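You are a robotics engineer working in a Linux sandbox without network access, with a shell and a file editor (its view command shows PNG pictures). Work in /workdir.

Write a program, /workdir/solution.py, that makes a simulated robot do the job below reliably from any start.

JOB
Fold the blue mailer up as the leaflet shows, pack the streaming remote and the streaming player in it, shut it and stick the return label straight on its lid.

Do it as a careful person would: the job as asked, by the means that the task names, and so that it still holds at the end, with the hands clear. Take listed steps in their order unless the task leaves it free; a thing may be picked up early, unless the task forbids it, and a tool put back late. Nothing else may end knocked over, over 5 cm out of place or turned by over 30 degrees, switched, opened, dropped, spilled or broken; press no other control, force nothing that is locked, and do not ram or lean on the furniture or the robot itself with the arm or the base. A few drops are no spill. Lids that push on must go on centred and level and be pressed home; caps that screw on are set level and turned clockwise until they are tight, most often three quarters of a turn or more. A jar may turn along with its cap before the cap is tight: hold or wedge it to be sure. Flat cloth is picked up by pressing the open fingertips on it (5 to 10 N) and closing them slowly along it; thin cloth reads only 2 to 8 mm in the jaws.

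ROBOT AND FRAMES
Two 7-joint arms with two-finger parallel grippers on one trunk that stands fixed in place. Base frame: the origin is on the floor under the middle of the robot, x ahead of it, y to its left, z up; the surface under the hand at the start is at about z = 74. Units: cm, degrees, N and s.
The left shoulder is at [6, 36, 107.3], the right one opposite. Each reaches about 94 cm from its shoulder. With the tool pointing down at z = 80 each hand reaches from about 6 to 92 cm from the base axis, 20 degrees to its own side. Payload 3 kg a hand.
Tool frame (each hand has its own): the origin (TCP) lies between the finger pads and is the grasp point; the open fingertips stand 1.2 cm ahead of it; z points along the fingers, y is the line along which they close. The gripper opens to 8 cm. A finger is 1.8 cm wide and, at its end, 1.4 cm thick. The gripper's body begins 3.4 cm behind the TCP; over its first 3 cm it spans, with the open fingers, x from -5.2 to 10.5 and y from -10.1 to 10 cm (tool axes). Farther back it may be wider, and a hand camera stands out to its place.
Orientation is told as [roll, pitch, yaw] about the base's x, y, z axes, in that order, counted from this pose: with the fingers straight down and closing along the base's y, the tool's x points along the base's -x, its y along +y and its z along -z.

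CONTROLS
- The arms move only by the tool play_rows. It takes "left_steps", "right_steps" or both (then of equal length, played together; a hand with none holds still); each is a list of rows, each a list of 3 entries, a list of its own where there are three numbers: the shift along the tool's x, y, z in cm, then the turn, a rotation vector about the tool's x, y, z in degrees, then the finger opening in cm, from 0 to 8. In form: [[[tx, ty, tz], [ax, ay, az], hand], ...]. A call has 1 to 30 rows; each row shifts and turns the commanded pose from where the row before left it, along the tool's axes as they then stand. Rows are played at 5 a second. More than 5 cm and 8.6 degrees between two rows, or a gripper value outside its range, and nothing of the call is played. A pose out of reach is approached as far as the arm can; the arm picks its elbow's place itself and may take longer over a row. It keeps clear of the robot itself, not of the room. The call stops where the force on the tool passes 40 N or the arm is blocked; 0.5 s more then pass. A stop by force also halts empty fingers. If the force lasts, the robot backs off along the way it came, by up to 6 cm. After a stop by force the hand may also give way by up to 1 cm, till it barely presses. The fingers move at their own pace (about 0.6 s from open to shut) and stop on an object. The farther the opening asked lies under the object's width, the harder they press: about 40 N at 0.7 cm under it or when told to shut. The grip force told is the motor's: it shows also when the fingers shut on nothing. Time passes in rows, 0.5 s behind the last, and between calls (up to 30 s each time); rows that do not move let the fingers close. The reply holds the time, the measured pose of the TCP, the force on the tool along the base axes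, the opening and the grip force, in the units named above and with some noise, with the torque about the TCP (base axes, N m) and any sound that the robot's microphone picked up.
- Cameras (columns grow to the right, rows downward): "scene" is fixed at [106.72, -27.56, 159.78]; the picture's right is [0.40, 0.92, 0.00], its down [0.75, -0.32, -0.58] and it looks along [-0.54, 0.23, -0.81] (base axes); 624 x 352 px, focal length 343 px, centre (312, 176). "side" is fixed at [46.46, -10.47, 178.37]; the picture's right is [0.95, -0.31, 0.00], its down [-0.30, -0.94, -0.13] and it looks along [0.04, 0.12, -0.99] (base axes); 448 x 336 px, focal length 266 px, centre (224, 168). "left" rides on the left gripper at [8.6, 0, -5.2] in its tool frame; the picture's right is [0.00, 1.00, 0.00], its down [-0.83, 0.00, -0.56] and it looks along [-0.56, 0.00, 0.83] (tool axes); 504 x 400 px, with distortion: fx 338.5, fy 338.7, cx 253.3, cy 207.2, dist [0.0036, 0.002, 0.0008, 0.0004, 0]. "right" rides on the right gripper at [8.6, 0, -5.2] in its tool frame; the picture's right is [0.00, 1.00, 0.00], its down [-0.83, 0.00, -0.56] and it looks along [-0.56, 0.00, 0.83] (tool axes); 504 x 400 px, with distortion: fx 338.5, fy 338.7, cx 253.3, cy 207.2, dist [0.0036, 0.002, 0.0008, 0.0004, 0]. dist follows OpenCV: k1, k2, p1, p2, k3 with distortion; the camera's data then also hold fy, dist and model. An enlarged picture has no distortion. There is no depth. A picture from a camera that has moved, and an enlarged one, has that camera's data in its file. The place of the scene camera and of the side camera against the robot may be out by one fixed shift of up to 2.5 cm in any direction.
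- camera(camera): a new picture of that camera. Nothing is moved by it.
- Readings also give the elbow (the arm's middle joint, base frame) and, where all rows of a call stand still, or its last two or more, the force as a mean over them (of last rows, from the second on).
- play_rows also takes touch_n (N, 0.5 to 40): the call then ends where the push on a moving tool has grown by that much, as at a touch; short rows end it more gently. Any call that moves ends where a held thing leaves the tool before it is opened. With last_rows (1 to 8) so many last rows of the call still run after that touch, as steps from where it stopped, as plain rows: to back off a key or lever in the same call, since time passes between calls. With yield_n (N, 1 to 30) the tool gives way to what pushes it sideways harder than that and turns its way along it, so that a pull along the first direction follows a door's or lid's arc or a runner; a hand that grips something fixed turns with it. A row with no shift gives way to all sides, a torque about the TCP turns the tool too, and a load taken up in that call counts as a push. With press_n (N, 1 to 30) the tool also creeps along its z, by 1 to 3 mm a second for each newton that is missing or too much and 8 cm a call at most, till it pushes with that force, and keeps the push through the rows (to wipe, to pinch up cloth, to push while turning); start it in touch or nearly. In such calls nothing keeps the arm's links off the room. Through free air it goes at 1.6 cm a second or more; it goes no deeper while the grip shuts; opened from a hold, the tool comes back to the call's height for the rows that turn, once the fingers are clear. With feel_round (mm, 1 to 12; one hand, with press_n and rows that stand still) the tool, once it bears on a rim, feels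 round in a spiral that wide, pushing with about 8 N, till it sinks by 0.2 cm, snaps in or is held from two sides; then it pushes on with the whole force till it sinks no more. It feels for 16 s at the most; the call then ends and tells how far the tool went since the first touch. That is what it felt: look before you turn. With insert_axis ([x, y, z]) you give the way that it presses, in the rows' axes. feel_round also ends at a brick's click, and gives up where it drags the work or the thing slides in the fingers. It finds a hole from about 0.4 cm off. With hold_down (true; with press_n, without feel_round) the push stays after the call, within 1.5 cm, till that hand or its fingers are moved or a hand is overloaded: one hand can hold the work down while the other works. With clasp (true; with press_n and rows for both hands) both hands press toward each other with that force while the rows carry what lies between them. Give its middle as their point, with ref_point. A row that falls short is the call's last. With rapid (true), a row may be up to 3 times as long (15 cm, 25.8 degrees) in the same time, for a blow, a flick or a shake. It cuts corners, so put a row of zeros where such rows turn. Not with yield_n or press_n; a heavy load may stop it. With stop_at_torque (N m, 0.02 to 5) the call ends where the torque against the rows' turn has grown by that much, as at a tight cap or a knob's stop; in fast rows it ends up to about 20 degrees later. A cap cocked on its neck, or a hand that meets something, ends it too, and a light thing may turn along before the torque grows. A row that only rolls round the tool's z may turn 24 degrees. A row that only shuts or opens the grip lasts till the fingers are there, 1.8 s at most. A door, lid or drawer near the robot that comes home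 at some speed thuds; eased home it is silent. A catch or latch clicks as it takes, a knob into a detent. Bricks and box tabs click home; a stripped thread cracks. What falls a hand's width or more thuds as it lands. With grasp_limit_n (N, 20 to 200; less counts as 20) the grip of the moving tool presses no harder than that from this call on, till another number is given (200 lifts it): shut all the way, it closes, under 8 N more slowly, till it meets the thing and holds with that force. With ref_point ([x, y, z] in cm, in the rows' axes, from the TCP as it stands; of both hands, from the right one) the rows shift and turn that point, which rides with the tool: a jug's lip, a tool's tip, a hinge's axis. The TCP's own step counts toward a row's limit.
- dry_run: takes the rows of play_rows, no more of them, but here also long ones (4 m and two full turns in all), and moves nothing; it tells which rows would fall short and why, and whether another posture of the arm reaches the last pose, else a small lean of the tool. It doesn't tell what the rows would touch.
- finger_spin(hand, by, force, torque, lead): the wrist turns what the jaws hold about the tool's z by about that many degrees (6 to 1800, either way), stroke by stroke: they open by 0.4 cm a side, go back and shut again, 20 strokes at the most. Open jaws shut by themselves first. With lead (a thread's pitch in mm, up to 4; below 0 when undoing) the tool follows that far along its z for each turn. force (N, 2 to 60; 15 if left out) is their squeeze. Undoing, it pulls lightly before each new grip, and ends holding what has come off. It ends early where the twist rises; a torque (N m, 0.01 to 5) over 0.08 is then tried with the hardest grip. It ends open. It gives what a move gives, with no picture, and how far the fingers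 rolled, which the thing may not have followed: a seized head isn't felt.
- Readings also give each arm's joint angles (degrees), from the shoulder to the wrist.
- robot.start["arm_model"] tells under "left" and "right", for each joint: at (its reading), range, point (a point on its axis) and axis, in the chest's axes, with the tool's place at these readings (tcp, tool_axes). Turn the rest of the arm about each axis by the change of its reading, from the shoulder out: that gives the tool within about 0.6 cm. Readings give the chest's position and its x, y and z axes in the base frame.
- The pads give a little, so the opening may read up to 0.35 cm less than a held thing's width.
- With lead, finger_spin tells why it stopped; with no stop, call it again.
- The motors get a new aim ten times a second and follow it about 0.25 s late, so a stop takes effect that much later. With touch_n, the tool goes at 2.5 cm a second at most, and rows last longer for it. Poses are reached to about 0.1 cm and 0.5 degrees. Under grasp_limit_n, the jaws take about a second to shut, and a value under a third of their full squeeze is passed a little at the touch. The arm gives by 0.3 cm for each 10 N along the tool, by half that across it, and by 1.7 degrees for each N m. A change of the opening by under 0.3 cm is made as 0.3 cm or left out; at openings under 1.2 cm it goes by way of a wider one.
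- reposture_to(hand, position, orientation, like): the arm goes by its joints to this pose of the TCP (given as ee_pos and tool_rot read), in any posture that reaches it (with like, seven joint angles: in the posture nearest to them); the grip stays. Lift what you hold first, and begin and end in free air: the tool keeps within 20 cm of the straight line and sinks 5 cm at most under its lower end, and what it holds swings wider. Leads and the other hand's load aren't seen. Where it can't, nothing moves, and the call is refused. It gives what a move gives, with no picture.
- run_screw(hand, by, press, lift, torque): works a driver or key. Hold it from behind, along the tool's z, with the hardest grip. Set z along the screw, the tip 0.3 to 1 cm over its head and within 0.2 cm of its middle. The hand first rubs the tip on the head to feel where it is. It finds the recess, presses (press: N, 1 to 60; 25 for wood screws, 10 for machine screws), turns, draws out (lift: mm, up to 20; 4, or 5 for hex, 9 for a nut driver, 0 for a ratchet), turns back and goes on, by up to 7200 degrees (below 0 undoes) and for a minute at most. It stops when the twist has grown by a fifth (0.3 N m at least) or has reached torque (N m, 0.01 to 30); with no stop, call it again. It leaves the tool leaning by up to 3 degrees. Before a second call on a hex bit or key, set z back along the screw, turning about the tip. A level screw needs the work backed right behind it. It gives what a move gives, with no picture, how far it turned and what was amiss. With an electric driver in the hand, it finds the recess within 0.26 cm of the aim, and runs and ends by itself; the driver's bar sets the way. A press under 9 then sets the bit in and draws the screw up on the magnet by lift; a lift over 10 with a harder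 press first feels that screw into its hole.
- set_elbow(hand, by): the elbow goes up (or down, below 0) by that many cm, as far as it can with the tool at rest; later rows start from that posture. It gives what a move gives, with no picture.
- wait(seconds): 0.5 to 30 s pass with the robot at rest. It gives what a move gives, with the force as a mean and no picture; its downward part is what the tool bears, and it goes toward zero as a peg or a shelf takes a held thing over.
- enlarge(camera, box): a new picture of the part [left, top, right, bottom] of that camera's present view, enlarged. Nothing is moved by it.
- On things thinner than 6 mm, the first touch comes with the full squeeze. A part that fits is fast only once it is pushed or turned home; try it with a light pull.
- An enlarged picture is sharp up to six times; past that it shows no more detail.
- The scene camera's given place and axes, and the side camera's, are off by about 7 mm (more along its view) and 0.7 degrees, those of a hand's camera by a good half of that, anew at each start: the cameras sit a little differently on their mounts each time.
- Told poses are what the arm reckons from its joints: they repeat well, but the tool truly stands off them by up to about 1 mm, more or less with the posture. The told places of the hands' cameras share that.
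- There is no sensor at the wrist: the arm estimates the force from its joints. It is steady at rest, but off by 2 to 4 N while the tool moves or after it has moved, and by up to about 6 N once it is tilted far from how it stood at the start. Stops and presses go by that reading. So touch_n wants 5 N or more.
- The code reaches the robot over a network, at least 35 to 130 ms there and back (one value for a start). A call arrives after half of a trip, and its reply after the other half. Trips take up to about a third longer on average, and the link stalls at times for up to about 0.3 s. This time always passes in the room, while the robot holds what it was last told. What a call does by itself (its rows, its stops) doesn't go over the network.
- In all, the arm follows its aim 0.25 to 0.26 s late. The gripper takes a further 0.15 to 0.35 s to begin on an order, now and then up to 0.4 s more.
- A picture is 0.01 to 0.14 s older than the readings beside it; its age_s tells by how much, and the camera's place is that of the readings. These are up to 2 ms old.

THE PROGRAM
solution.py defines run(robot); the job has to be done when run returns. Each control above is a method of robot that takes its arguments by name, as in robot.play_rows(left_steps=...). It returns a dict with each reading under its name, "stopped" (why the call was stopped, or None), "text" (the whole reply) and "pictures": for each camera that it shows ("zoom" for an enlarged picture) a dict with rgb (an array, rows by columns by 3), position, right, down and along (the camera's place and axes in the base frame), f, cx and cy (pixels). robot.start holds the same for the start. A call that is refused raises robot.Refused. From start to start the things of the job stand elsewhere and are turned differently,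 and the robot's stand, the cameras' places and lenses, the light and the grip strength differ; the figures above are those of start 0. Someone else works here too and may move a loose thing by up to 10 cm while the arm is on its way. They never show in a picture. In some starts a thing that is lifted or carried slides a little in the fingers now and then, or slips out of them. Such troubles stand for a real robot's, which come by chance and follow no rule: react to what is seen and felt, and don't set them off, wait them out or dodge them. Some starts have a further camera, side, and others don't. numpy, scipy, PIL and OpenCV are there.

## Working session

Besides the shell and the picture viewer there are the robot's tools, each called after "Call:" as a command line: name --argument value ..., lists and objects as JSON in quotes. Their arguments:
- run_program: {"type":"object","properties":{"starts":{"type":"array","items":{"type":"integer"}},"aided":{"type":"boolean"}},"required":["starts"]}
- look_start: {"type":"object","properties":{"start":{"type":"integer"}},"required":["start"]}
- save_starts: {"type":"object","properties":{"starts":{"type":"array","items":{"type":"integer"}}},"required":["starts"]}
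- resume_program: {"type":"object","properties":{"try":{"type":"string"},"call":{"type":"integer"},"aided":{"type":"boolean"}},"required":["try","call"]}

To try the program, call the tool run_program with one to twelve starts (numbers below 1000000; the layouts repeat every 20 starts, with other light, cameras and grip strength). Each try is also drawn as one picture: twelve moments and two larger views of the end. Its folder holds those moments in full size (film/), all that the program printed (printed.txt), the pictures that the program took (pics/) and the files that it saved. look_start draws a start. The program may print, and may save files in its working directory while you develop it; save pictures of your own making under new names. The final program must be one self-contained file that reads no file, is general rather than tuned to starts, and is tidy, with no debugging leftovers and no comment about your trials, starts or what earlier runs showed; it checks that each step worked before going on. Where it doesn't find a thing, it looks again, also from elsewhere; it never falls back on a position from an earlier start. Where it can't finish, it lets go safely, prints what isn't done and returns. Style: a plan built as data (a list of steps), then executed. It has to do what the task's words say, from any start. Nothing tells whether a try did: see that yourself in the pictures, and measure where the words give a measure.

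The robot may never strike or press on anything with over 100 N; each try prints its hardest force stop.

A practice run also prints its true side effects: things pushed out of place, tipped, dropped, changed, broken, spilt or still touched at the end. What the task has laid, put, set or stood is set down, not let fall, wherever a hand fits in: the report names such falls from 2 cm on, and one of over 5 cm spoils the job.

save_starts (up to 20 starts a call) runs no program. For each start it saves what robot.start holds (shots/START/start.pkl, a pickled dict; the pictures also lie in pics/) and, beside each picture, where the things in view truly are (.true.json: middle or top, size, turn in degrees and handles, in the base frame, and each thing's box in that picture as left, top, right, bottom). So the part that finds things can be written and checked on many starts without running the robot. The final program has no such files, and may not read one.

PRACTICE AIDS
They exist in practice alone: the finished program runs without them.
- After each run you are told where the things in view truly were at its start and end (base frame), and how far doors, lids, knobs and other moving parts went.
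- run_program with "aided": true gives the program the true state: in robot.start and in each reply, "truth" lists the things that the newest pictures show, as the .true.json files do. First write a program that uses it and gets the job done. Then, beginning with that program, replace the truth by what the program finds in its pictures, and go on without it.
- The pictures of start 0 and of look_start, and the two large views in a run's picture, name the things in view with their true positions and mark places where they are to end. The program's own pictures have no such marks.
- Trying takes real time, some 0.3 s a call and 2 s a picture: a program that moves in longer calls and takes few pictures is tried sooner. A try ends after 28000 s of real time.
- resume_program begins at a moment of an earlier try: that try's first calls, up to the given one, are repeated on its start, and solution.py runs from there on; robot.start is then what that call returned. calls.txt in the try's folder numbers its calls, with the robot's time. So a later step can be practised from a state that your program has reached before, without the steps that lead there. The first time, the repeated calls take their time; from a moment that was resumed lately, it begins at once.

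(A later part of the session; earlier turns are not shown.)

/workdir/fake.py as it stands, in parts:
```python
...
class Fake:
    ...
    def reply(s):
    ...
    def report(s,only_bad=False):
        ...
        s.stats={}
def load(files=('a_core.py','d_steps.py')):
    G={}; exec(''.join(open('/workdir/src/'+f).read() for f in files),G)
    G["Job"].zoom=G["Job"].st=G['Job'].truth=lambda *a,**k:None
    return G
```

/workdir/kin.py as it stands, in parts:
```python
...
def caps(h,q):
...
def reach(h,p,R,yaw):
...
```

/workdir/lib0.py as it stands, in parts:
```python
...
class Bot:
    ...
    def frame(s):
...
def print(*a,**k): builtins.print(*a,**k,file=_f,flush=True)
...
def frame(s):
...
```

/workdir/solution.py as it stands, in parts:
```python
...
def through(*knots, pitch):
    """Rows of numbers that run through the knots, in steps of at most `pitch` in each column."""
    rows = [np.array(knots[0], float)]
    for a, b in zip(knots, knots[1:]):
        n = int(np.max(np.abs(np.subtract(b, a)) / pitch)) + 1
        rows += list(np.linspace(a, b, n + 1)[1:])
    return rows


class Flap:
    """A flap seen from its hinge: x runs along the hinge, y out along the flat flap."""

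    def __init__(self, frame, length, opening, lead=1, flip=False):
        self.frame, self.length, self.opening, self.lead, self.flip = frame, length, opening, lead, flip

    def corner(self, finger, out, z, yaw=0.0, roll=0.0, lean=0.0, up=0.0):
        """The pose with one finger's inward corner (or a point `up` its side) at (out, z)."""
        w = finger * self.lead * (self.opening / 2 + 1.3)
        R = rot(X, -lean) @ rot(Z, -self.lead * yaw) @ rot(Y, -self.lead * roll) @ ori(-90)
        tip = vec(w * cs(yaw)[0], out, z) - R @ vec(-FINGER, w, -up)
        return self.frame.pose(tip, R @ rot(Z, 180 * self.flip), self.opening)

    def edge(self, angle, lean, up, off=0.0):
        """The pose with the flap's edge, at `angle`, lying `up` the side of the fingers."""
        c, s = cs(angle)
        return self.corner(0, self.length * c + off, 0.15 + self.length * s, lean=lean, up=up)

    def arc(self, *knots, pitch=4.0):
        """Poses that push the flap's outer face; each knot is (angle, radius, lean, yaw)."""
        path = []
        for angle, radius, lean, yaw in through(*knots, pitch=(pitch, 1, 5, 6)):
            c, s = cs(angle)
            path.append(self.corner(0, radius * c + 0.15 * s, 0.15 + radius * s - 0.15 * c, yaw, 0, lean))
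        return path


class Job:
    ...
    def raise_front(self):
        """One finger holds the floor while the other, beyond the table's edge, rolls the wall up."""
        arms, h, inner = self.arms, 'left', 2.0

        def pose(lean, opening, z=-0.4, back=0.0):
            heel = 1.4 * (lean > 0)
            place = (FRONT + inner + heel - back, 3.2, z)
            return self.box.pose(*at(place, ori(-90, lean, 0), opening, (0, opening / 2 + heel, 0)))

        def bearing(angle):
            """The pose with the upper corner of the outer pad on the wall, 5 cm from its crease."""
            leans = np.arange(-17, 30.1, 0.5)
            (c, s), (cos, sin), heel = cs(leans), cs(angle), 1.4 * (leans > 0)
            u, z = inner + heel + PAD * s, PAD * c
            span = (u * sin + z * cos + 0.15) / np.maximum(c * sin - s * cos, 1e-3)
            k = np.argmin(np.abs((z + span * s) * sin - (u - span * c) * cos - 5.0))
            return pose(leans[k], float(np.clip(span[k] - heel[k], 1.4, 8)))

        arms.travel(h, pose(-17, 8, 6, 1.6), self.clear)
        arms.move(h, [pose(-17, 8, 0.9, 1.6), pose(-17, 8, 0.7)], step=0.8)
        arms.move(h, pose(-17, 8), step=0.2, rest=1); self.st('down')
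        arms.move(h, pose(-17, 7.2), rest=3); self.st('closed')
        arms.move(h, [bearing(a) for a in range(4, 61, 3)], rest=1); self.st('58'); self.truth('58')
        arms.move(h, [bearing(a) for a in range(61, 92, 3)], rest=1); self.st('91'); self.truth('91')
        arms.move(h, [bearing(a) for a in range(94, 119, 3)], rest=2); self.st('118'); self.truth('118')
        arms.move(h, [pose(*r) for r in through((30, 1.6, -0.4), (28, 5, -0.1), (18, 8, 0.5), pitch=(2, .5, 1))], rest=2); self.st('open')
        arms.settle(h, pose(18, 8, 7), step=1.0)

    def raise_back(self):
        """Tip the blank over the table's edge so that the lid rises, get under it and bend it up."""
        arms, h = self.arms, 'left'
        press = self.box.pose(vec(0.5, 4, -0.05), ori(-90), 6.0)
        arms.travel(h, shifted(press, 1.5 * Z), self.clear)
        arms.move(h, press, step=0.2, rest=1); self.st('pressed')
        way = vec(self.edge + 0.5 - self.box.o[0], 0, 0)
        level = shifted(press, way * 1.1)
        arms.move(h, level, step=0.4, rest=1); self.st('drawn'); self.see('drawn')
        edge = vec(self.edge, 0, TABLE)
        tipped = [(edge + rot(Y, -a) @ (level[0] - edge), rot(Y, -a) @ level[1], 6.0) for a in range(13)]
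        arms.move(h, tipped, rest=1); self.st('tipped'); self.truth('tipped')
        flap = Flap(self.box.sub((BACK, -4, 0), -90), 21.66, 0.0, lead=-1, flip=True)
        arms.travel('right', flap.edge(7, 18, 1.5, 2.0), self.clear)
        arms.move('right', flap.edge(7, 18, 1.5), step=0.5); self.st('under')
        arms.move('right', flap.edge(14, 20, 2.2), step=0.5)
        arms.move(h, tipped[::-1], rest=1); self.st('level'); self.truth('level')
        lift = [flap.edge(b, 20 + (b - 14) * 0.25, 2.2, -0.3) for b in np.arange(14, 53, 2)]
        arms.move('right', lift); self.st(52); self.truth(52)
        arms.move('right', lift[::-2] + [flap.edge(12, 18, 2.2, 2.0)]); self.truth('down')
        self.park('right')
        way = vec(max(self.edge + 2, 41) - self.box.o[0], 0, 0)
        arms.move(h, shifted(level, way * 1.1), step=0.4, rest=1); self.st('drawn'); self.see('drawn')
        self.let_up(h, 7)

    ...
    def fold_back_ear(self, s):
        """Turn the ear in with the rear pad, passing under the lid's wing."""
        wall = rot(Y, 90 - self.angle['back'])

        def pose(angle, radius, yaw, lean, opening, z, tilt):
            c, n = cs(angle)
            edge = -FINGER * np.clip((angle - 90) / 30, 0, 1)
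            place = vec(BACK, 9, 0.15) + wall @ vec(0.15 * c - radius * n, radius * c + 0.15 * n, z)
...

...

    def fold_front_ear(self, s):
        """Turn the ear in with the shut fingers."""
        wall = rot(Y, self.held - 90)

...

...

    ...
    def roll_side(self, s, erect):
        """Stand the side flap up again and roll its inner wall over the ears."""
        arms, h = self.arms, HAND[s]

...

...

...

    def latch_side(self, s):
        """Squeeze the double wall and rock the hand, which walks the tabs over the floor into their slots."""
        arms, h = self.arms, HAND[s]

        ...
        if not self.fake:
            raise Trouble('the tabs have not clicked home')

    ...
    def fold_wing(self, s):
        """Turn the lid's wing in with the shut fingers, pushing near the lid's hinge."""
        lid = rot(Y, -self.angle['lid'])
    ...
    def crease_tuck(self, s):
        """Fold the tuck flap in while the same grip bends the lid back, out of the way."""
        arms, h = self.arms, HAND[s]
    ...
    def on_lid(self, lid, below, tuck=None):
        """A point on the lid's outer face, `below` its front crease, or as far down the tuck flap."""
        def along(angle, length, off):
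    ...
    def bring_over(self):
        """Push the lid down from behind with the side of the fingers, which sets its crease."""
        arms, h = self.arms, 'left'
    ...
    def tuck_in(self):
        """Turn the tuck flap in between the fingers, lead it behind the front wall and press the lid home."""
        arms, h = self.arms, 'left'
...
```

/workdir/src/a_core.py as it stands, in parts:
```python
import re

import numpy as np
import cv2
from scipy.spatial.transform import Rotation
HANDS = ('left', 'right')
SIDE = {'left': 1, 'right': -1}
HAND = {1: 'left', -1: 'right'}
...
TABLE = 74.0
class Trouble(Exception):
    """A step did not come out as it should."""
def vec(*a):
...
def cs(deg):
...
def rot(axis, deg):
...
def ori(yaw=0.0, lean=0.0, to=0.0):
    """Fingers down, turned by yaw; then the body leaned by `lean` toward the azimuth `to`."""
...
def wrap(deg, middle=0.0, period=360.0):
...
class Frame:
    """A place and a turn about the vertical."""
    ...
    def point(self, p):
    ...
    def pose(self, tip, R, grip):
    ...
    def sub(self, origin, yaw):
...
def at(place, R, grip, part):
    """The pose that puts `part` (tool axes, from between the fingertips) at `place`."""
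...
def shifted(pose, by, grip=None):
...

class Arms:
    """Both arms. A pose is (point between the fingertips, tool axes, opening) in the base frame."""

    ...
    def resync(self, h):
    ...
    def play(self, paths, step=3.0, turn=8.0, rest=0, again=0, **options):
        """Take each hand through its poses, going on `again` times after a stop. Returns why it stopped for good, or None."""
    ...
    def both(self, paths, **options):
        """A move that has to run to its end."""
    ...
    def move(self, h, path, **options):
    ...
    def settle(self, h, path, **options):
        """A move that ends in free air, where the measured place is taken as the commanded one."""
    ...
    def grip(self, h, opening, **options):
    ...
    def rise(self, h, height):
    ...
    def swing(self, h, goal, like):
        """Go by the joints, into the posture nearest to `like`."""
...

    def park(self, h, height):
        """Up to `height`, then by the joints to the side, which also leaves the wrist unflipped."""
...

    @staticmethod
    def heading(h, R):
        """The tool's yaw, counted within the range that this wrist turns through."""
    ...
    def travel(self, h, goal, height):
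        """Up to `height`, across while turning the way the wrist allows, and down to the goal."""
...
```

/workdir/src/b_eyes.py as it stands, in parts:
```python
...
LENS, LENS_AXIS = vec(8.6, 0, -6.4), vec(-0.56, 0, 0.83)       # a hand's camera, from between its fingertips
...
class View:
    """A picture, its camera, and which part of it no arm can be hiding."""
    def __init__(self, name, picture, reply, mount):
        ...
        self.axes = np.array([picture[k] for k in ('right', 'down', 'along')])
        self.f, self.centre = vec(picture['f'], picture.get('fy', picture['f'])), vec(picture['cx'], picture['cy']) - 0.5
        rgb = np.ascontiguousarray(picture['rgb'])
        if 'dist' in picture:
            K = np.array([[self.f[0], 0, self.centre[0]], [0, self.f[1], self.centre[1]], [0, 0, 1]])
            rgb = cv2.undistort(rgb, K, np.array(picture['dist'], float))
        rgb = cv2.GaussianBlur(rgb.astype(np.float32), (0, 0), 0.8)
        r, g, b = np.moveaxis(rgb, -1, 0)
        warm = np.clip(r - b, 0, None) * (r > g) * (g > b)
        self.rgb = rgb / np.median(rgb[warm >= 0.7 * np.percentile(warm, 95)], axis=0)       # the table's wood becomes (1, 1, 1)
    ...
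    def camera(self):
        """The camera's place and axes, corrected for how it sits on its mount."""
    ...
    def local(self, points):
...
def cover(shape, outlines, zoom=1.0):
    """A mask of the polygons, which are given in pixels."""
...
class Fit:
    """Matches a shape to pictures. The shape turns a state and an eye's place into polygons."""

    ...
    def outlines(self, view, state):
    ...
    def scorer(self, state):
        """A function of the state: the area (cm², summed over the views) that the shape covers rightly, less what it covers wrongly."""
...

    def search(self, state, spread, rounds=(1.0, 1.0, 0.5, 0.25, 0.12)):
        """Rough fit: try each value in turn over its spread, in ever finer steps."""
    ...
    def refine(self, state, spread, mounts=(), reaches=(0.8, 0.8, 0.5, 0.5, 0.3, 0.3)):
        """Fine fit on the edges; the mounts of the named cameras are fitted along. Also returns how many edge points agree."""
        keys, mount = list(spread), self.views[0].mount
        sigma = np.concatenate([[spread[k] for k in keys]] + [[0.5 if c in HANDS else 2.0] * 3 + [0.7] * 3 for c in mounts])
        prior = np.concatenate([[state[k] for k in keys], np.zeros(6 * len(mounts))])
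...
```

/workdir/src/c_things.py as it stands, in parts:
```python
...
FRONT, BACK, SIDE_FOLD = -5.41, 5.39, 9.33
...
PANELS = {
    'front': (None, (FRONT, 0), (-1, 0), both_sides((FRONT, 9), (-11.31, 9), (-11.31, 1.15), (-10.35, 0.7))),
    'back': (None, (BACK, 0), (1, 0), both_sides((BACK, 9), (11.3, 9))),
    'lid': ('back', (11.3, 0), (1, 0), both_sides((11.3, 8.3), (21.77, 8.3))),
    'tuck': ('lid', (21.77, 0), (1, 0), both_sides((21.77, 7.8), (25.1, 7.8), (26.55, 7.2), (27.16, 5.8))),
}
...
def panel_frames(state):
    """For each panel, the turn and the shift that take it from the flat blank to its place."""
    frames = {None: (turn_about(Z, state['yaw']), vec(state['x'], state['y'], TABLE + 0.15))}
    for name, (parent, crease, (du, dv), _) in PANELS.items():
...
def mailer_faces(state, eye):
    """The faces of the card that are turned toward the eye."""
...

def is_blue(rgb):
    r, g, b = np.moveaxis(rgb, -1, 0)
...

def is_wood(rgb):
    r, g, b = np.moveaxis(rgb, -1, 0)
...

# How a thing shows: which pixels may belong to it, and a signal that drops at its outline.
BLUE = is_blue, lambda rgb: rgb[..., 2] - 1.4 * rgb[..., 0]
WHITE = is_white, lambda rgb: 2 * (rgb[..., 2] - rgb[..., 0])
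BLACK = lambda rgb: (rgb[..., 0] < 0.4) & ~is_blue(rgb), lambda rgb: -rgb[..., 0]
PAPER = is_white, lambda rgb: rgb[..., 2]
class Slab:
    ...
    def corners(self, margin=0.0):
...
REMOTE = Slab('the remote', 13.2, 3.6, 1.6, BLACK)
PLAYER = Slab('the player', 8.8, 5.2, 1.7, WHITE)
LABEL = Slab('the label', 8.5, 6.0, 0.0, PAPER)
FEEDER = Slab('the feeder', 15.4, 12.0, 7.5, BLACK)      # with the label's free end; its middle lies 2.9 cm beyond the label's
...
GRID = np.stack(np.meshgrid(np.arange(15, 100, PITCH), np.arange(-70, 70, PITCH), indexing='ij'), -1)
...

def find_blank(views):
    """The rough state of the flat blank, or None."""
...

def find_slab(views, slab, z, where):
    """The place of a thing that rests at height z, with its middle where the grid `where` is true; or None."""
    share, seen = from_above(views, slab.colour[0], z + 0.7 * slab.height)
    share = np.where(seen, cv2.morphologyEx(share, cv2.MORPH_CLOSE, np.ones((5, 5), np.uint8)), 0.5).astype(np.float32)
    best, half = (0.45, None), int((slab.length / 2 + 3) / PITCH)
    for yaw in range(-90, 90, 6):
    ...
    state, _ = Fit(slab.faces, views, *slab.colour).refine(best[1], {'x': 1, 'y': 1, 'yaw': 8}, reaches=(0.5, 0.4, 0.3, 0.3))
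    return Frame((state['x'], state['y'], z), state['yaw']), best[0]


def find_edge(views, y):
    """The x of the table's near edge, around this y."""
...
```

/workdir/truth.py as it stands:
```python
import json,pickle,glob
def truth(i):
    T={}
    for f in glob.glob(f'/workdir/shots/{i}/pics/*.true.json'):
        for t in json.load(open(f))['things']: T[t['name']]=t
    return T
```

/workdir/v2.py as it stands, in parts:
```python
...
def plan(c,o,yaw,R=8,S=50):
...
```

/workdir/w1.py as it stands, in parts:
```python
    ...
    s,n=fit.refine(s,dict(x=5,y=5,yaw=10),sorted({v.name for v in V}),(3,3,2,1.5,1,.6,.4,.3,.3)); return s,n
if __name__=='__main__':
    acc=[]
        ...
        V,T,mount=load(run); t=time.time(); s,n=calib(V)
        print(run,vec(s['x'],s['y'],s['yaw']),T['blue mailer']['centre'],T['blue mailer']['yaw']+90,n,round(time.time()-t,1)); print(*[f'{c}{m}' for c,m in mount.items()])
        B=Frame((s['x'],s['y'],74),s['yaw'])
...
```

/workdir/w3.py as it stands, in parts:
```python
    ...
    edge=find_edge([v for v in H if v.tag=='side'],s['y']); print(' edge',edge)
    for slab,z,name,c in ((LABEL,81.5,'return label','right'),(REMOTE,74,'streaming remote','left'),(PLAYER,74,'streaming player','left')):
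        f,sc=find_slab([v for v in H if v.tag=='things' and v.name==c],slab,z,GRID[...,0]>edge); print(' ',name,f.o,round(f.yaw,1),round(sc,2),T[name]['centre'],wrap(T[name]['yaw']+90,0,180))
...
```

```bash
cd /workdir && cp -r src src_pre_rewrite && python3 - <<'EOF'
import re
a=open('src/a_core.py').read()
a=a.replace("import re\n\nimport numpy","import re\nfrom collections import namedtuple\n\nimport numpy")
old=a[a.index("    def park(self, h, height):"):a.index("    @staticmethod\n    def heading")]
new='''    def parked(self, h):
        return np.linalg.norm(self.pose[h][0] - PARK[h][0]) < 1

    def park(self, h, height):
        """Up to `height`, then by the joints to the side, which also leaves the wrist unflipped."""
        if not self.parked(h):
            self.rise(h, height)
            self.swing(h, PARK[h], (-8, -8, 0, 122, 15, 65, -90))

'''
a=a.replace(old,new)
a=a.replace('''class Arms:
''','''# Out of the way, with the hand's camera looking at the work from the side.
PARK = {h: (vec(50, 36 * s, 111), ori(-90 * s, 16, 90 * s), 8.0) for h, s in SIDE.items()}


class Arms:
''')
open('src/a_core.py','w').write(a)

b=open('src/b_eyes.py').read()
b=b.replace("(r > g) * (g > b)","(r > g) * (g > b) * (b > 0.45 * r)")
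b=b.replace('''        self.f, self.centre = vec(picture['f'], picture.get('fy', picture['f'])), vec(picture['cx'], picture['cy']) - 0.5
        rgb = np.ascontiguousarray(picture['rgb'])
        if 'dist' in picture:
            K = np.array([[self.f[0], 0, self.centre[0]], [0, self.f[1], self.centre[1]], [0, 0, 1]])
            rgb = cv2.undistort(rgb, K, np.array(picture['dist'], float))
''','''        self.f, self.centre = vec(picture['f'], picture.get('fy', picture['f'])), vec(picture['cx'], picture['cy']) - 0.5
        K = np.array([[self.f[0], 0, self.centre[0]], [0, self.f[1], self.centre[1]], [0, 0, 1]])
        rgb = cv2.undistort(np.ascontiguousarray(picture['rgb']), K, np.array(picture.get('dist', [0] * 5), float))
''')
b=b.replace("[[0.5 if c in HANDS else 2.0] * 3 + [0.7] * 3 for c in mounts]","[[0.5] * 3 + [0.6] * 3] * len(mounts)")
b=b.replace('''    def search(self, state''','''    def misfit(self, state):
        """The largest area (cm²) in any view where the picture and the shape disagree, in and close around the shape."""
        areas = []
        for view, mask in zip(self.views, self.masks):
            scale, shape = view.scale(vec(state['x'], state['y'], TABLE)), cover(mask.shape, self.outlines(view, state))
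            near = cv2.distanceTransform(1 - shape, cv2.DIST_L2, 3) < 5 * scale
            wrong = ((shape != mask) & near & (view.free > 0)).astype(np.uint8)
            areas.append(cv2.morphologyEx(wrong, cv2.MORPH_OPEN, np.ones((3, 3), np.uint8)).sum() / scale ** 2)
        return max(areas)

    def search(self, state''')
open('src/b_eyes.py','w').write(b)

c=open('src/c_things.py').read()
c=c.replace(c[c.index("def is_wood"):c.index("# How a thing shows")],'''def is_black(rgb):
    r, g, b = np.moveaxis(rgb, -1, 0)
    return ((r < 0.25) | (r < 0.55) & (b > 1.15 * r)) & ~is_blue(rgb)


''')
c=c.replace("BLACK = lambda rgb: (rgb[..., 0] < 0.4) & ~is_blue(rgb), lambda","BLACK = is_black, lambda")
c=c.replace("best, half = (0.45, None)","best, half = (0.55, None)")
c=c.replace("state['yaw']), best[0]","state['yaw'])")
c=c.replace('''def find_slab(views, slab, z, where):
    """The place of a thing that rests at height z, with its middle where the grid `where` is true; or None."""
''','''def find_slab(views, slab, near, within):
    """The place of a thing that rests at the height of `near`, and `within` so many cm of it; or None."""
    z, where = near[2], np.linalg.norm(GRID - near[:2], axis=-1) < within
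''')
open('src/c_things.py','w').write(c)
EOF
python3 - <<'EOF'
import sys; sys.path.insert(0,'/workdir')
import kin,numpy as np
G={}; exec(open('/workdir/src/a_core.py').read(),G)
for h in('left','right'):
    p,R,_=G['PARK'][h]; q,e=kin.reach(h,p,R,-90*G['SIDE'][h]); print(np.degrees(q).round(),e)
EOF
```

```text
[  -0.  -20.    6. -133.  -15.  111.  146.] 0.006368345614437847
[   0.  -20.   -6. -133.   15.  111.  -56.] 0.0063683456144354314
```

```bash
cd /workdir && rm -f src/old_d1.txt src/y_dbg.py && cat > src/d_steps.py <<'EOF'


# ---------------------------------------------------------------- handling the mailer
# Places on the mailer are told in its own frame: u toward the lid, v to the left, z up from the table.

FINGER = 0.9        # half a finger's width
PAD = 1.8           # length of a finger's pad
RIM = 6.06          # height of the lid's hinge
LEFT_LIMIT = 37     # the hands fold to the right of this y; the things to pack wait beyond it
HIGH, UPRIGHT = (6.0, 3.8, 29), (3.1, 3.8, 0)                # holds on the front wall: along, height, lean
CORNER = vec(-2.6, 6.6, 6.35), ori(-50, 30, 140), 6.0        # a fingertip each on the front and the side wall
SIDE_TOP = vec(-3.4, 8.9, 6.6), rot(Y, -15) @ ori(-90, 30, 90), 0.0
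ASIDE = vec(-3.9, 8.7, 6.85), ori(-90, 45, 90), 0.0          # on the side wall, clear of the closing lid


def through(*knots, pitch):
    """Rows of numbers that run through the knots, in steps of at most `pitch` in each column."""
    rows = [np.array(knots[0], float)]
    for a, b in zip(knots, knots[1:]):
        n = int(np.max(np.abs(np.subtract(b, a)) / pitch)) + 1
        rows += list(np.linspace(a, b, n + 1)[1:])
    return rows


def way(*frames, pitch):
    """Frames that lead through the given ones."""
    return [Frame(r[:3], r[3]) for r in through(*[(*f.o, f.yaw) for f in frames], pitch=(pitch, pitch, pitch, 3.5 * pitch))[1:]]


def turned(pose, pivot, R):
    return pivot + R @ (pose[0] - pivot), R @ pose[1], pose[2]


class Flap:
    """A flap seen from its hinge: x runs along the hinge, y out along the flat flap."""

    def __init__(self, frame, length, flip=False):
        self.frame, self.length, self.flip = frame, length, flip

    def touch(self, out, z, lean, up=0.0):
        """The pose with the inward edge of the shut fingertips (or a point `up` their side) at (out, z)."""
        R = rot(X, -lean) @ ori(-90)
        return self.frame.pose(vec(0, out, z) - R @ vec(-FINGER, 0, -up), R @ rot(Z, 180 * self.flip), 0.0)

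    def edge(self, angle, lean, up, off=0.0):
        """The pose with the flap's edge, at `angle`, lying `up` the side of the fingers."""
        c, s = cs(angle)
        return self.touch(self.length * c + off, 0.15 + self.length * s, lean, up)

    def arc(self, *knots, pitch=2.5):
        """Poses that push the flap's outer face; each knot is (angle, radius, lean)."""
        rows = [(*cs(angle), radius, lean) for angle, radius, lean in through(*knots, pitch=(pitch, 1, 5))]
        return [self.touch(r * c + 0.15 * s, 0.15 + r * s - 0.15 * c, lean) for c, s, r, lean in rows]


class Bench:
    """What is known of the table and the mailer, and the ways to look at them."""

    def __init__(self, robot):
        self.robot, self.arms = robot, Arms(robot)
        self.mount = {h: np.zeros(6) for h in HANDS}
        self.shape = dict.fromkeys(PANELS, 0.0)     # the angles that the creases should have by now
        self.state = None                           # the mailer as last seen: x, y, yaw and the creases' angles
        self.place = {}                             # where the other things were last seen
        self.edge = None                            # x of the table's near edge
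        self.clear = TABLE + 22                     # a height at which the hands pass over everything

    @property
    def box(self):
        return Frame((self.state['x'], self.state['y'], TABLE), self.state['yaw'])

    @box.setter
    def box(self, frame):
        self.state = {**self.state, 'x': frame.o[0], 'y': frame.o[1], 'yaw': frame.yaw}

    def view(self, h):
        return View(h, self.robot.camera(camera=h)['pictures'][h], self.arms.reply, self.mount)

    def view_from(self, h, target, R=ori(0, 15, 0), distance=46):
        self.arms.travel(h, at(target, R, 8.0, LENS + distance * LENS_AXIS), TABLE + 28)
        return self.view(h)

    def park(self, *hands):
        for h in hands or HANDS:
            self.arms.park(h, self.clear + 2)

    def look(self, changed=()):
        """Find the mailer again with the parked hands' cameras; `changed` gives the angles expected of creases just worked."""
        changed = dict(changed)
        fit = Fit(mailer_faces, [self.view(h) for h in HANDS if self.arms.parked(h)], *BLUE)
        guess = max({**self.state, **self.shape, **changed}, self.state, key=fit.scorer(self.state))
        for room, bend in ((1.5, 5), (8, 30)):
            spread = {'x': room, 'y': room, 'yaw': 3 * room, **{name: 40 if name in changed else bend for name in PANELS}}
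            state, _ = fit.refine(fit.search(guess, spread), spread)
            if fit.misfit(state) < 25:
                self.state = state
                return
        raise Trouble('the mailer is not to be made out')

    def find(self, h, slab, near, within):
        """Look for a thing around `near`, if need be from several places."""
        for off in ((0, 0, 0), (-9, 6 * SIDE[h], 0), (2, -9 * SIDE[h], 0)):
            self.place[slab] = find_slab([self.view_from(h, near + off)], slab, near, within)
            if self.place[slab]:
                return self.place[slab]
        raise Trouble(slab.name + ' is not to be seen')

    def survey(self):
        """Find the blank, learn from it how the cameras sit on their mounts, and find the table's edge and the feeder."""
        self.park()
        views = [self.view(h) for h in HANDS]
        state = find_blank(views)
        middle = Frame((state['x'], state['y'], TABLE), state['yaw']).point((6, 0, 0)) if state else vec(55, 0, TABLE)
        for h, s in SIDE.items():
            target = vec(min(middle[0], 56), s * max(s * middle[1], -8), TABLE)
            views += [self.view_from(h, target), self.view_from(h, target, ori(-45 * s, 20, -45 * s), 44)]
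            self.park(h)
        state = find_blank(views)
        if state is None:
            raise Trouble('the mailer is not to be seen')
        fit = Fit(mailer_faces, views, *BLUE)
        self.state, _ = fit.refine(state, {'x': 5, 'y': 5, 'yaw': 10}, HANDS, (3, 2, 1.5, 1, 0.6, 0.4, 0.3, 0.3))
        if fit.misfit(self.state) > 25:
            raise Trouble('the pictures of the mailer do not agree')
        self.edge = find_edge(views[2:], self.state['y'])
        self.find('right', LABEL, vec(self.edge + 20, -38, TABLE + FEEDER.height), 24)

    def lane(self, right, left):
        """The range of y in which the mailer leaves that much room to the feeder and to the left."""
        low = max(self.place[LABEL].sub((2.9, 0, 0), 0).point(FEEDER.corners())[:, 1].max() + right, -8)
        return low, max(LEFT_LIMIT - left, low + 1)


class Holds(Bench):
    """Ways to hold the mailer and to move it."""

    def on_side(self, s, tip, R, opening):
        """A pose given for the mailer's left side, mirrored if s is -1."""
        mirror = np.diag([1.0, s, 1.0])
        return self.box.pose(mirror @ tip, mirror @ R @ mirror, opening)

    def hold_down(self, h, pose, force):
        """Come down to the pose and keep pressing there."""
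        self.arms.travel(h, shifted(pose, 1.5 * Z), self.clear)
        self.arms.move(h, pose, step=0.15, rest=1)
        self.arms.move(h, pose, rest=10, press_n=force, hold_down=True, insert_axis=(-Z @ pose[1]).tolist())

    def hold_flap(self, force):
        self.hold_down('left', self.on_side(1, vec(0, 17.5, 0.7), ori(-90, 20, 90), 7.0), force)

    def hold_rim(self, s, hold, force):
        self.hold_down(HAND[s], self.on_side(s, *hold), force)

    def let_up(self, h, by=4.0):
        self.arms.resync(h)
        self.arms.settle(h, shifted(self.arms.pose[h], by * Z), step=1.0)

    def pinch(self, h, pose, depth):
        """Come astride a wall along the fingers, which are open as the pose has it, and shut them on it."""
        arms = self.arms
        arms.travel(h, shifted(pose, -depth * pose[1][:, 2]), self.clear)
        arms.settle(h, pose, step=1.0)
        arms.move(h, [pose[:2] + (g,) for g in [*np.arange(pose[2] - 1, 1.5, -1), 1.2]])
        arms.grip(h, 0.0)
        if not 0.1 < arms.width(h) < 0.6:
            raise Trouble('the card is not between the fingers')

    def unpinch(self, h, opening=5.0, by=5.0):
        arms = self.arms
        arms.move(h, [arms.pose[h][:2] + (g,) for g in np.linspace(arms.width(h), opening, 6)[1:]], rest=2)
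        arms.settle(h, shifted(arms.pose[h], -by * arms.pose[h][1][:, 2]), step=1.2)

    def pinch_front(self, s, grasp):
        """Take the front wall by its faces, near its end s."""
        (along, height, lean), angle = grasp, self.state['front']
        self.held = float(np.clip(angle, 73, 90))
        fold = rot(Y, self.held - 90)
        pose = self.on_side(s, vec(FRONT, along, 0.15) + height * fold @ Z, fold @ ori(-90, lean, 90), 0.0)
        self.pinch(HAND[s], shifted(pose, height * (cs(min(angle, 90))[1] - cs(self.held)[1]) * Z, 5.0), 8.3 - height)
        self.arms.move(HAND[s], [shifted(pose, 0.4 * Z)] * 3 + [pose], step=0.2, rest=1)

    def lean_front(self, h, angle):
        pose, hinge = self.arms.pose[h], self.box.point((FRONT, 0, 0.15))
        self.arms.move(h, [turned(pose, hinge, rot(self.box.M[:, 1], a)) for a, in through((0,), (angle - self.held,), pitch=4)], rest=1)
        self.held = angle

    def astride_tuck(self, s, chain, opening=0.0):
        """The hand on the tuck flap's edge, with the creases of back wall, lid and tuck flap at the angles of the chain."""
        along, height, lean = self.grasp
        u, z = vec(BACK, 0.15) + vec(5.91, 10.47, height) @ np.transpose(cs(np.cumsum(chain)))
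        return self.on_side(s, vec(u, along, z), rot(Y, 90 - sum(chain)) @ ori(-90, lean, 90), opening)

    def pinch_tuck(self, s, grasp):
        self.chain, self.grasp = (self.state['back'], self.state['lid'], self.state['tuck']), grasp
        self.pinch(HAND[s], self.astride_tuck(s, self.chain, 8.0), 7 - grasp[1])

    def bend_lid(self, s, chain, n=12):
        """The poses in which the hand on the tuck flap brings the three creases to these angles."""
        rows, self.chain = np.linspace(self.chain, chain, n + 1)[1:], chain
        return [self.astride_tuck(s, r) for r in rows]

    def drag(self, goal):
        """Draw the flat blank over the table with a fingertip of each hand."""
        arms, start = self.arms, self.box

        def poses(box, z):
            return {h: box.pose(vec(0, v, z), ori(-90 * SIDE[h]), 0.0) for h, v in (('left', 14.0), ('right', -10.5))}

        for h in HANDS:
            arms.travel(h, poses(start, 1.5)[h], self.clear)
        arms.both(poses(start, 0.0), step=0.2, rest=2)
        clear = Frame((start.o[0] + 0.4 * min(goal.o[0] - start.o[0], 0), max(goal.o[1], start.o[1]), TABLE), start.yaw)
        arms.both({h: [poses(f, 0.0)[h] for f in way(start, clear, goal, pitch=0.45)] for h in HANDS}, rest=1)
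        arms.both(poses(goal, 3.0), step=0.5)
        self.box = goal

    def slide(self, goal):
        """Draw the mailer over the table by its front wall."""
        arms, h, start = self.arms, 'left', self.box
        self.pinch_front(1, UPRIGHT)
        tip, R, _ = arms.pose[h]
        arms.move(h, [f.pose(start.local(tip), start.M.T @ R, 0.0) for f in way(start, goal, pitch=0.7)], rest=1)
        self.box = goal
        self.unpinch(h)

    def bring(self, station):
        """Have the mailer stand square where the next step has room."""
        (low, high), flat = self.lane(station.right, station.left), self.state['front'] < 35
        x, slack = (self.edge + 6.8, 0.6) if flat else (min(55, self.edge + 27), 2.0)
        goal = Frame((x, np.clip(0, low + 0.5, high - 0.5), TABLE), 0)
        for _ in range(4):
            if abs(self.state['x'] - x) < slack and low - 0.5 < self.state['y'] < high + 0.5 and abs(self.state['yaw']) < 4:
                return
            (self.drag if flat else self.slide)(goal)
            self.park()
            self.look()
        raise Trouble('the mailer does not come to its place')


class Folding(Holds):

    def raise_front(self):
        """One finger holds the floor while the other, beyond the table's edge, rolls the wall up."""
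        arms, h, inner = self.arms, 'left', 2.0

        def pose(lean, opening, z=-0.4, back=0.0):
            heel = 1.4 * (lean > 0)
            place = (FRONT + inner + heel - back, 3.2, z)
            return self.box.pose(*at(place, ori(-90, lean, 0), opening, (0, opening / 2 + heel, 0)))

        def bearing(angle):
            """The pose with the upper corner of the outer pad on the wall, 5 cm from its crease."""
            leans = np.arange(-17, 30.1, 0.5)
            (c, s), (cos, sin), heel = cs(leans), cs(angle), 1.4 * (leans > 0)
            u, z = inner + heel + PAD * s, PAD * c
            span = (u * sin + z * cos + 0.15) / np.maximum(c * sin - s * cos, 1e-3)
            k = np.argmin(np.abs((z + span * s) * sin - (u - span * c) * cos - 5.0))
            return pose(leans[k], float(np.clip(span[k] - heel[k], 1.4, 8)))

        arms.travel(h, pose(-17, 8, 6, 1.6), self.clear)
        arms.move(h, [pose(-17, 8, 0.9, 1.6), pose(-17, 8, 0.7)], step=0.8)
        arms.move(h, pose(-17, 8), step=0.2, rest=1)
        arms.move(h, pose(-17, 7.2), rest=3)
        for angles in (range(4, 61, 3), range(61, 92, 3), range(94, 119, 3)):
            arms.move(h, [bearing(a) for a in angles], rest=2)
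        arms.move(h, [pose(*r) for r in through((30, 1.6, -0.4), (28, 5, -0.1), (18, 8, 0.5), pitch=(2, 0.5, 1))], rest=2)
        arms.settle(h, pose(18, 8, 7), step=1.0)

    def draw_floor(self, x):
        """Draw the blank to this x with the left hand, which is pressing on its floor."""
        for _ in range(3):
            start, (tip, R, opening) = self.box, self.arms.pose['left']
            goal = Frame((x, start.o[1], TABLE), 0)
            self.arms.move('left', [f.pose(start.local(tip), start.M.T @ R, opening) for f in way(start, goal, pitch=0.4)], rest=1)
            self.box = goal
            self.look()
            if abs(self.state['x'] - x) < 0.3:
                return

    def bend_back(self):
        """Tip the blank over the table's edge so that the lid rises, get under it and bend it up."""
        arms, h = self.arms, 'left'
        press = self.box.pose(vec(0.5, 4, -0.05), ori(-90), 6.0)
        arms.travel(h, shifted(press, 1.5 * Z), self.clear)
        arms.move(h, press, step=0.2, rest=1)
        self.draw_floor(self.edge + 1)
        tipped = [turned(arms.pose[h], vec(self.edge + 0.5, 0, TABLE), rot(Y, -a)) for a in range(13)]
        arms.move(h, tipped, rest=1)
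        lid = Flap(self.box.sub((BACK, -4, 0), -90), 21.66, flip=True)
        arms.travel('right', lid.edge(7, 18, 1.5, 2.0), self.clear)
        arms.move('right', [lid.edge(7, 18, 1.5), lid.edge(14, 20, 2.2)], step=0.5)
        arms.move(h, tipped[::-1], rest=1)
        lift = [lid.edge(a, 20 + (a - 14) * 0.25, 2.2, -0.3) for a in range(14, 53, 2)]
        arms.move('right', lift + lift[::-2] + [lid.edge(12, 18, 2.2, 2.0)])
        self.park('right')
        self.look({'back': 20})
        self.draw_floor(max(self.edge + 2.5, 41))
        self.let_up(h, 7)

    def raise_back(self):
        """Get under the lid's edge again and fold the back wall far over."""
        arms, h = self.arms, 'right'
        self.hold_flap(20)
        lid = Flap(self.box.sub((BACK, 0, 0), -90), 21.66, flip=True)
        arms.travel(h, lid.edge(7, 16, 1.5, 2.0), self.clear)
        arms.move(h, lid.edge(7, 16, 1.5), step=0.5)
        arms.move(h, [lid.edge(a, 16 + (a - 8) * 0.22, 2.2, -0.3) for a in np.arange(10, 63, 2.5)])
        knots = (64, 19.3, 28), (100, 18.6, 30), (112, 13, 30), (130, 13, 15), (149, 13, 15)
        arms.move(h, lid.arc(*knots), rest=2)
        arms.move(h, lid.arc(*knots[:1:-1], (95, 19, 30), (66, 19.5, 28), (62, 25, 15), pitch=4))
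        self.let_up('left')

    def crease_front(self):
        """Fold the front wall flat in, so that it springs back to upright."""
        self.hold_flap(20)
        push = Flap(self.box.sub((FRONT, -4, 0), 90), 5.8).arc((35, 5, 0), (186, 5, 0), pitch=3)
        self.arms.travel('right', push[0], self.clear)
        self.arms.play({'right': push}, rest=2)
        self.arms.move('right', push[-4:8:-2])
        self.let_up('left')

    def fold_ears(self, s):
        self.pinch_front(-s, HIGH)
        self.lean_front(HAND[-s], 86)
        self.fold_back_ear(s)
        self.fold_front_ear(s)
        self.park(HAND[s])
        self.unpinch(HAND[-s])

    def fold_back_ear(self, s):
        """Turn the ear in with the rear pad, passing under the lid's wing."""
        arms, h, wall = self.arms, HAND[s], rot(Y, 90 - self.state['back'])

        def pose(angle, radius, yaw, lean, opening, z, tilt):
            c, n = cs(angle)
            edge = -FINGER * np.clip((angle - 90) / 30, 0, 1)
            place = vec(BACK, 9, 0.15) + wall @ vec(0.15 * c - radius * n, radius * c + 0.15 * n, z)
            return self.on_side(s, *at(place, rot(X, -tilt) @ ori(yaw - 90, lean, yaw + 90), opening, (edge, opening / 2, 0)))

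        knots = ((-22, 4.4, 0, 25, 8, 1.4, 0), (0, 3.9, 0, 25, 8, 1.2, 0), (25, 4, 32, 20, 8, 1.2, 0), (50, 4, 60, 9, 6.5, 1.3, 0),
                 (75, 4, 78, 7, 3.5, 1.8, 10), (100, 4, 85, 7, 2, 2.3, 22), (122, 3.9, 88, 7, 1.8, 2.5, 26), (170, 3.9, 90, 7, 1.8, 2.5, 26))
        back = knots[-1], knots[-2], (85, 4, 85, 7, 3, 3, 20), (80, 4, 85, 7, 3, 7.5, 15)
        start, out = pose(*knots[0]), s * self.box.M[:, 1]
        arms.travel(h, shifted(start, 3.5 * out + 5 * Z), self.clear)
        arms.move(h, [shifted(start, 2 * out), start], step=1.0)
        arms.move(h, [pose(*r) for r in through(*knots, pitch=(5, 1, 6, 5, 1, 1, 4))], rest=1)
        arms.move(h, [pose(*r) for r in through(*back, pitch=(8, 1, 6, 5, 1, 1, 4))])

    def fold_front_ear(self, s):
        """Turn the ear in with the shut fingers."""
        arms, h, wall = self.arms, HAND[s], rot(Y, self.held - 90)

        def pose(angle, z):
            c, n = cs(angle)
            off = 0.15 + 1.4 * abs(c) + FINGER * abs(n)
            place = vec(FRONT, 9, 0.15) + wall @ vec(3.5 * n - off * c, 3.5 * c + off * n, z)
            return self.on_side(s, place, ori(-90, 12, 90), 0.0)

        arms.travel(h, pose(-75, 8), self.clear)
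        arms.move(h, pose(-75, 2.2), step=1.0)
        arms.move(h, [pose(*r) for r in through((-75, 2.2), (145, 2.2), pitch=(5, 1))], rest=1)
        arms.move(h, [pose(*r) for r in through((145, 2.2), (70, 2.2), (50, 4), (50, 8), pitch=(8, 1))])

    def raise_side(self, s):
        """Roll the mailer so that the side flap leaves the table, get a pad under it and stand it up."""
        arms, h, holder = self.arms, HAND[s], HAND[-s]

        def pose(angle, radius, lean, opening):
            c, n = cs(angle)
            place = vec(-0.3, SIDE_FOLD + radius * c + 0.15 * n, 0.15 + radius * n - 0.15 * c)
            return self.on_side(s, *at(place, ori(0, lean, 90), opening, (0, opening / 2, -PAD)))

        self.pinch_front(-s, HIGH)
        self.lean_front(holder, 80)
        rolled = [turned(arms.pose[holder], self.box.point((0, -SIDE_FOLD * s, 0)), rot(self.box.M[:, 0], s * a)) for a in range(8)]
        arms.move(holder, rolled, rest=1)
        start, out = pose(15, 11.6, 38, 8), 2.5 * s * self.box.M[:, 1]
        knots = (19, 11.3, 38, 8), (45, 10.3, 32, 6), (70, 10, 20, 3.5), (96, 10, 10, 2.5)
        arms.travel(h, shifted(start, out + 3 * Z), self.clear)
        arms.move(h, [shifted(start, out - 0.4 * Z), shifted(start, -0.4 * Z), pose(*knots[0])], step=0.5)
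        arms.move(holder, rolled[::-1], rest=1)
        arms.move(h, [pose(*r) for r in through(*knots, pitch=(3, 1, 5, 1))], rest=1)
        arms.move(h, [pose(*r) for r in through(knots[3], knots[2], (40, 11, 25, 7), (40, 17, 25, 7), pitch=(5, 1.5, 5, 1))])
        self.park(h)
        self.lean_front(holder, 90)
        self.unpinch(holder)

    def roll_inner(self, s, meanwhile=lambda n: {}):
        """Stand the side flap up again and roll its inner wall over the ears."""
        arms, h = self.arms, HAND[s]

        def pose(outer, inner, radius, lean):
            (a, b), (c, n), (cos, sin) = cs(outer), cs(outer + inner), cs(lean)
            half = cs(outer + inner / 2)
            top = vec(SIDE_FOLD + 5.91 * a + 0.66 * half[0], 0.15 + 5.91 * b + 0.66 * half[1])
            v, z = top + radius * vec(c, n) + (0.15 + 1.4 * max(0, n * cos + c * sin)) * vec(n, -c)
            opening = 5.2 if inner < 85 else min(5.2, (SIDE_FOLD + 0.15 - v) / cos)
            return self.on_side(s, *at((-1.6, v, z), rot(Y, -8) @ ori(0, lean, 90), opening, (0, -opening / 2, 0)))

        def sweep(*knots):
            return [pose(*r) for r in through(*knots, pitch=(3, 4, 1, 3))]

        arms.travel(h, shifted(pose(28, 0, 5.5, 28), self.box.M @ vec(0, 2 * s, 5)), self.clear)
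        arms.move(h, sweep((28, 0, 5.5, 28), (60, 0, 4.2, 28), (90, 10, 3.8, 28)), rest=2)
        arms.move(h, sweep((90, 10, 3.8, 28), (90, 70, 3.6, 28)), rest=2)
        over = sweep((90, 70, 3.6, 28), (90, 100, 3.6, 25))
        arms.both({h: over, **meanwhile(len(over))}, step=0.6, rest=2)
        arms.move(h, sweep((90, 100, 3.6, 25), (90, 135, 3.6, 15)), rest=2)

    def latch(self, s):
        """Squeeze the double wall and rock the hand, which walks the tabs over the floor into their slots."""
        arms, h = self.arms, HAND[s]

        def pose(z, gap, lean, opening=None):
            tip, R, _ = at((-1.6, SIDE_FOLD + 0.15, z), rot(Y, -8) @ ori(0, lean, 90), gap, (0, gap / 2, 0))
            return self.on_side(s, tip, R, gap if opening is None else opening)

        arms.move(h, [pose(3.4, 4, 6)] + [pose(1.9, gap, 0) for gap in (4, 3.4, 2.8, 2.2)], step=0.4)
        for lean in (0, 6, 12, 16, 8) + (0, 6, 13, 6) * 8:
            width = min(arms.width(h), 2.4)
            arms.move(h, pose(1.9, max(width - 0.35, 0.95), lean, max(width - 0.8, 0)), turn=2, rest=2)
            if lean == 0 and arms.width(h) < 1.03:
                return
        raise Trouble('the tabs have not clicked home')

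    def lock_right(self):
        """The left hand holds the back wall upright by the tuck flap, while the right one locks its side."""
        self.pinch_tuck(1, (5.4, 3.0, 25))
        self.roll_inner(-1, lambda n: {'left': self.bend_lid(1, (93, 16, 7), n)})
        self.arms.move('left', self.bend_lid(1, (90, -2, 3)), rest=1)
        self.latch(-1)
        self.arms.move('left', self.bend_lid(1, (90, -26, 10)), rest=1)
        self.unpinch('left')
        self.park('left')
        self.unpinch('right', 3.5, 6)

    def lock_left(self):
        self.hold_rim(-1, SIDE_TOP, 15)
        self.roll_inner(1)
        self.latch(1)
        self.let_up('right')
        self.park('right')
        self.unpinch('left', 3.5, 6)

    def fold_wing(self, s):
        """Turn the lid's wing in with the shut fingers, pushing near the lid's hinge."""
        arms, h, lid = self.arms, HAND[s], rot(Y, -self.state['lid'])

        def pose(angle, radius, yaw, off=0.0):
            (c, n), R = cs(angle), rot(Z, yaw) @ ori(-90, 55, 90)
            normal = vec(c, n, 0)
            off += 0.15 + np.abs(normal @ R[:, :2]) @ (FINGER, 1.4)
            return self.on_side(s, vec(BACK, 8.2, RIM) + lid @ (vec(-n, c, 0) * radius + off * normal + 4.5 * Z), lid @ R, 0.0)

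        self.hold_rim(-s, CORNER, 25)
        arms.travel(h, pose(0, 7.5, 0, 1.0), self.clear)
        arms.move(h, pose(0, 3.4, 0, 1.0), step=1.0)
        knots = (0, 3.4, 0), (60, 3.9, 10), (100, 3.9, 15), (140, 3.7, 25), (185, 3.5, 30)
        arms.move(h, [pose(*r) for r in through(*knots, pitch=(4, 1, 5))], rest=1)
        arms.move(h, [pose(*r) for r in through((185, 3.5, 30, 0), (100, 3.9, 15, 0), (70, 3.9, 10, 0.5), (70, 3.9, 10, 4), pitch=(8, 1, 5, 1))])
        self.park(h)
        self.let_up(HAND[-s])

    def crease_tuck(self):
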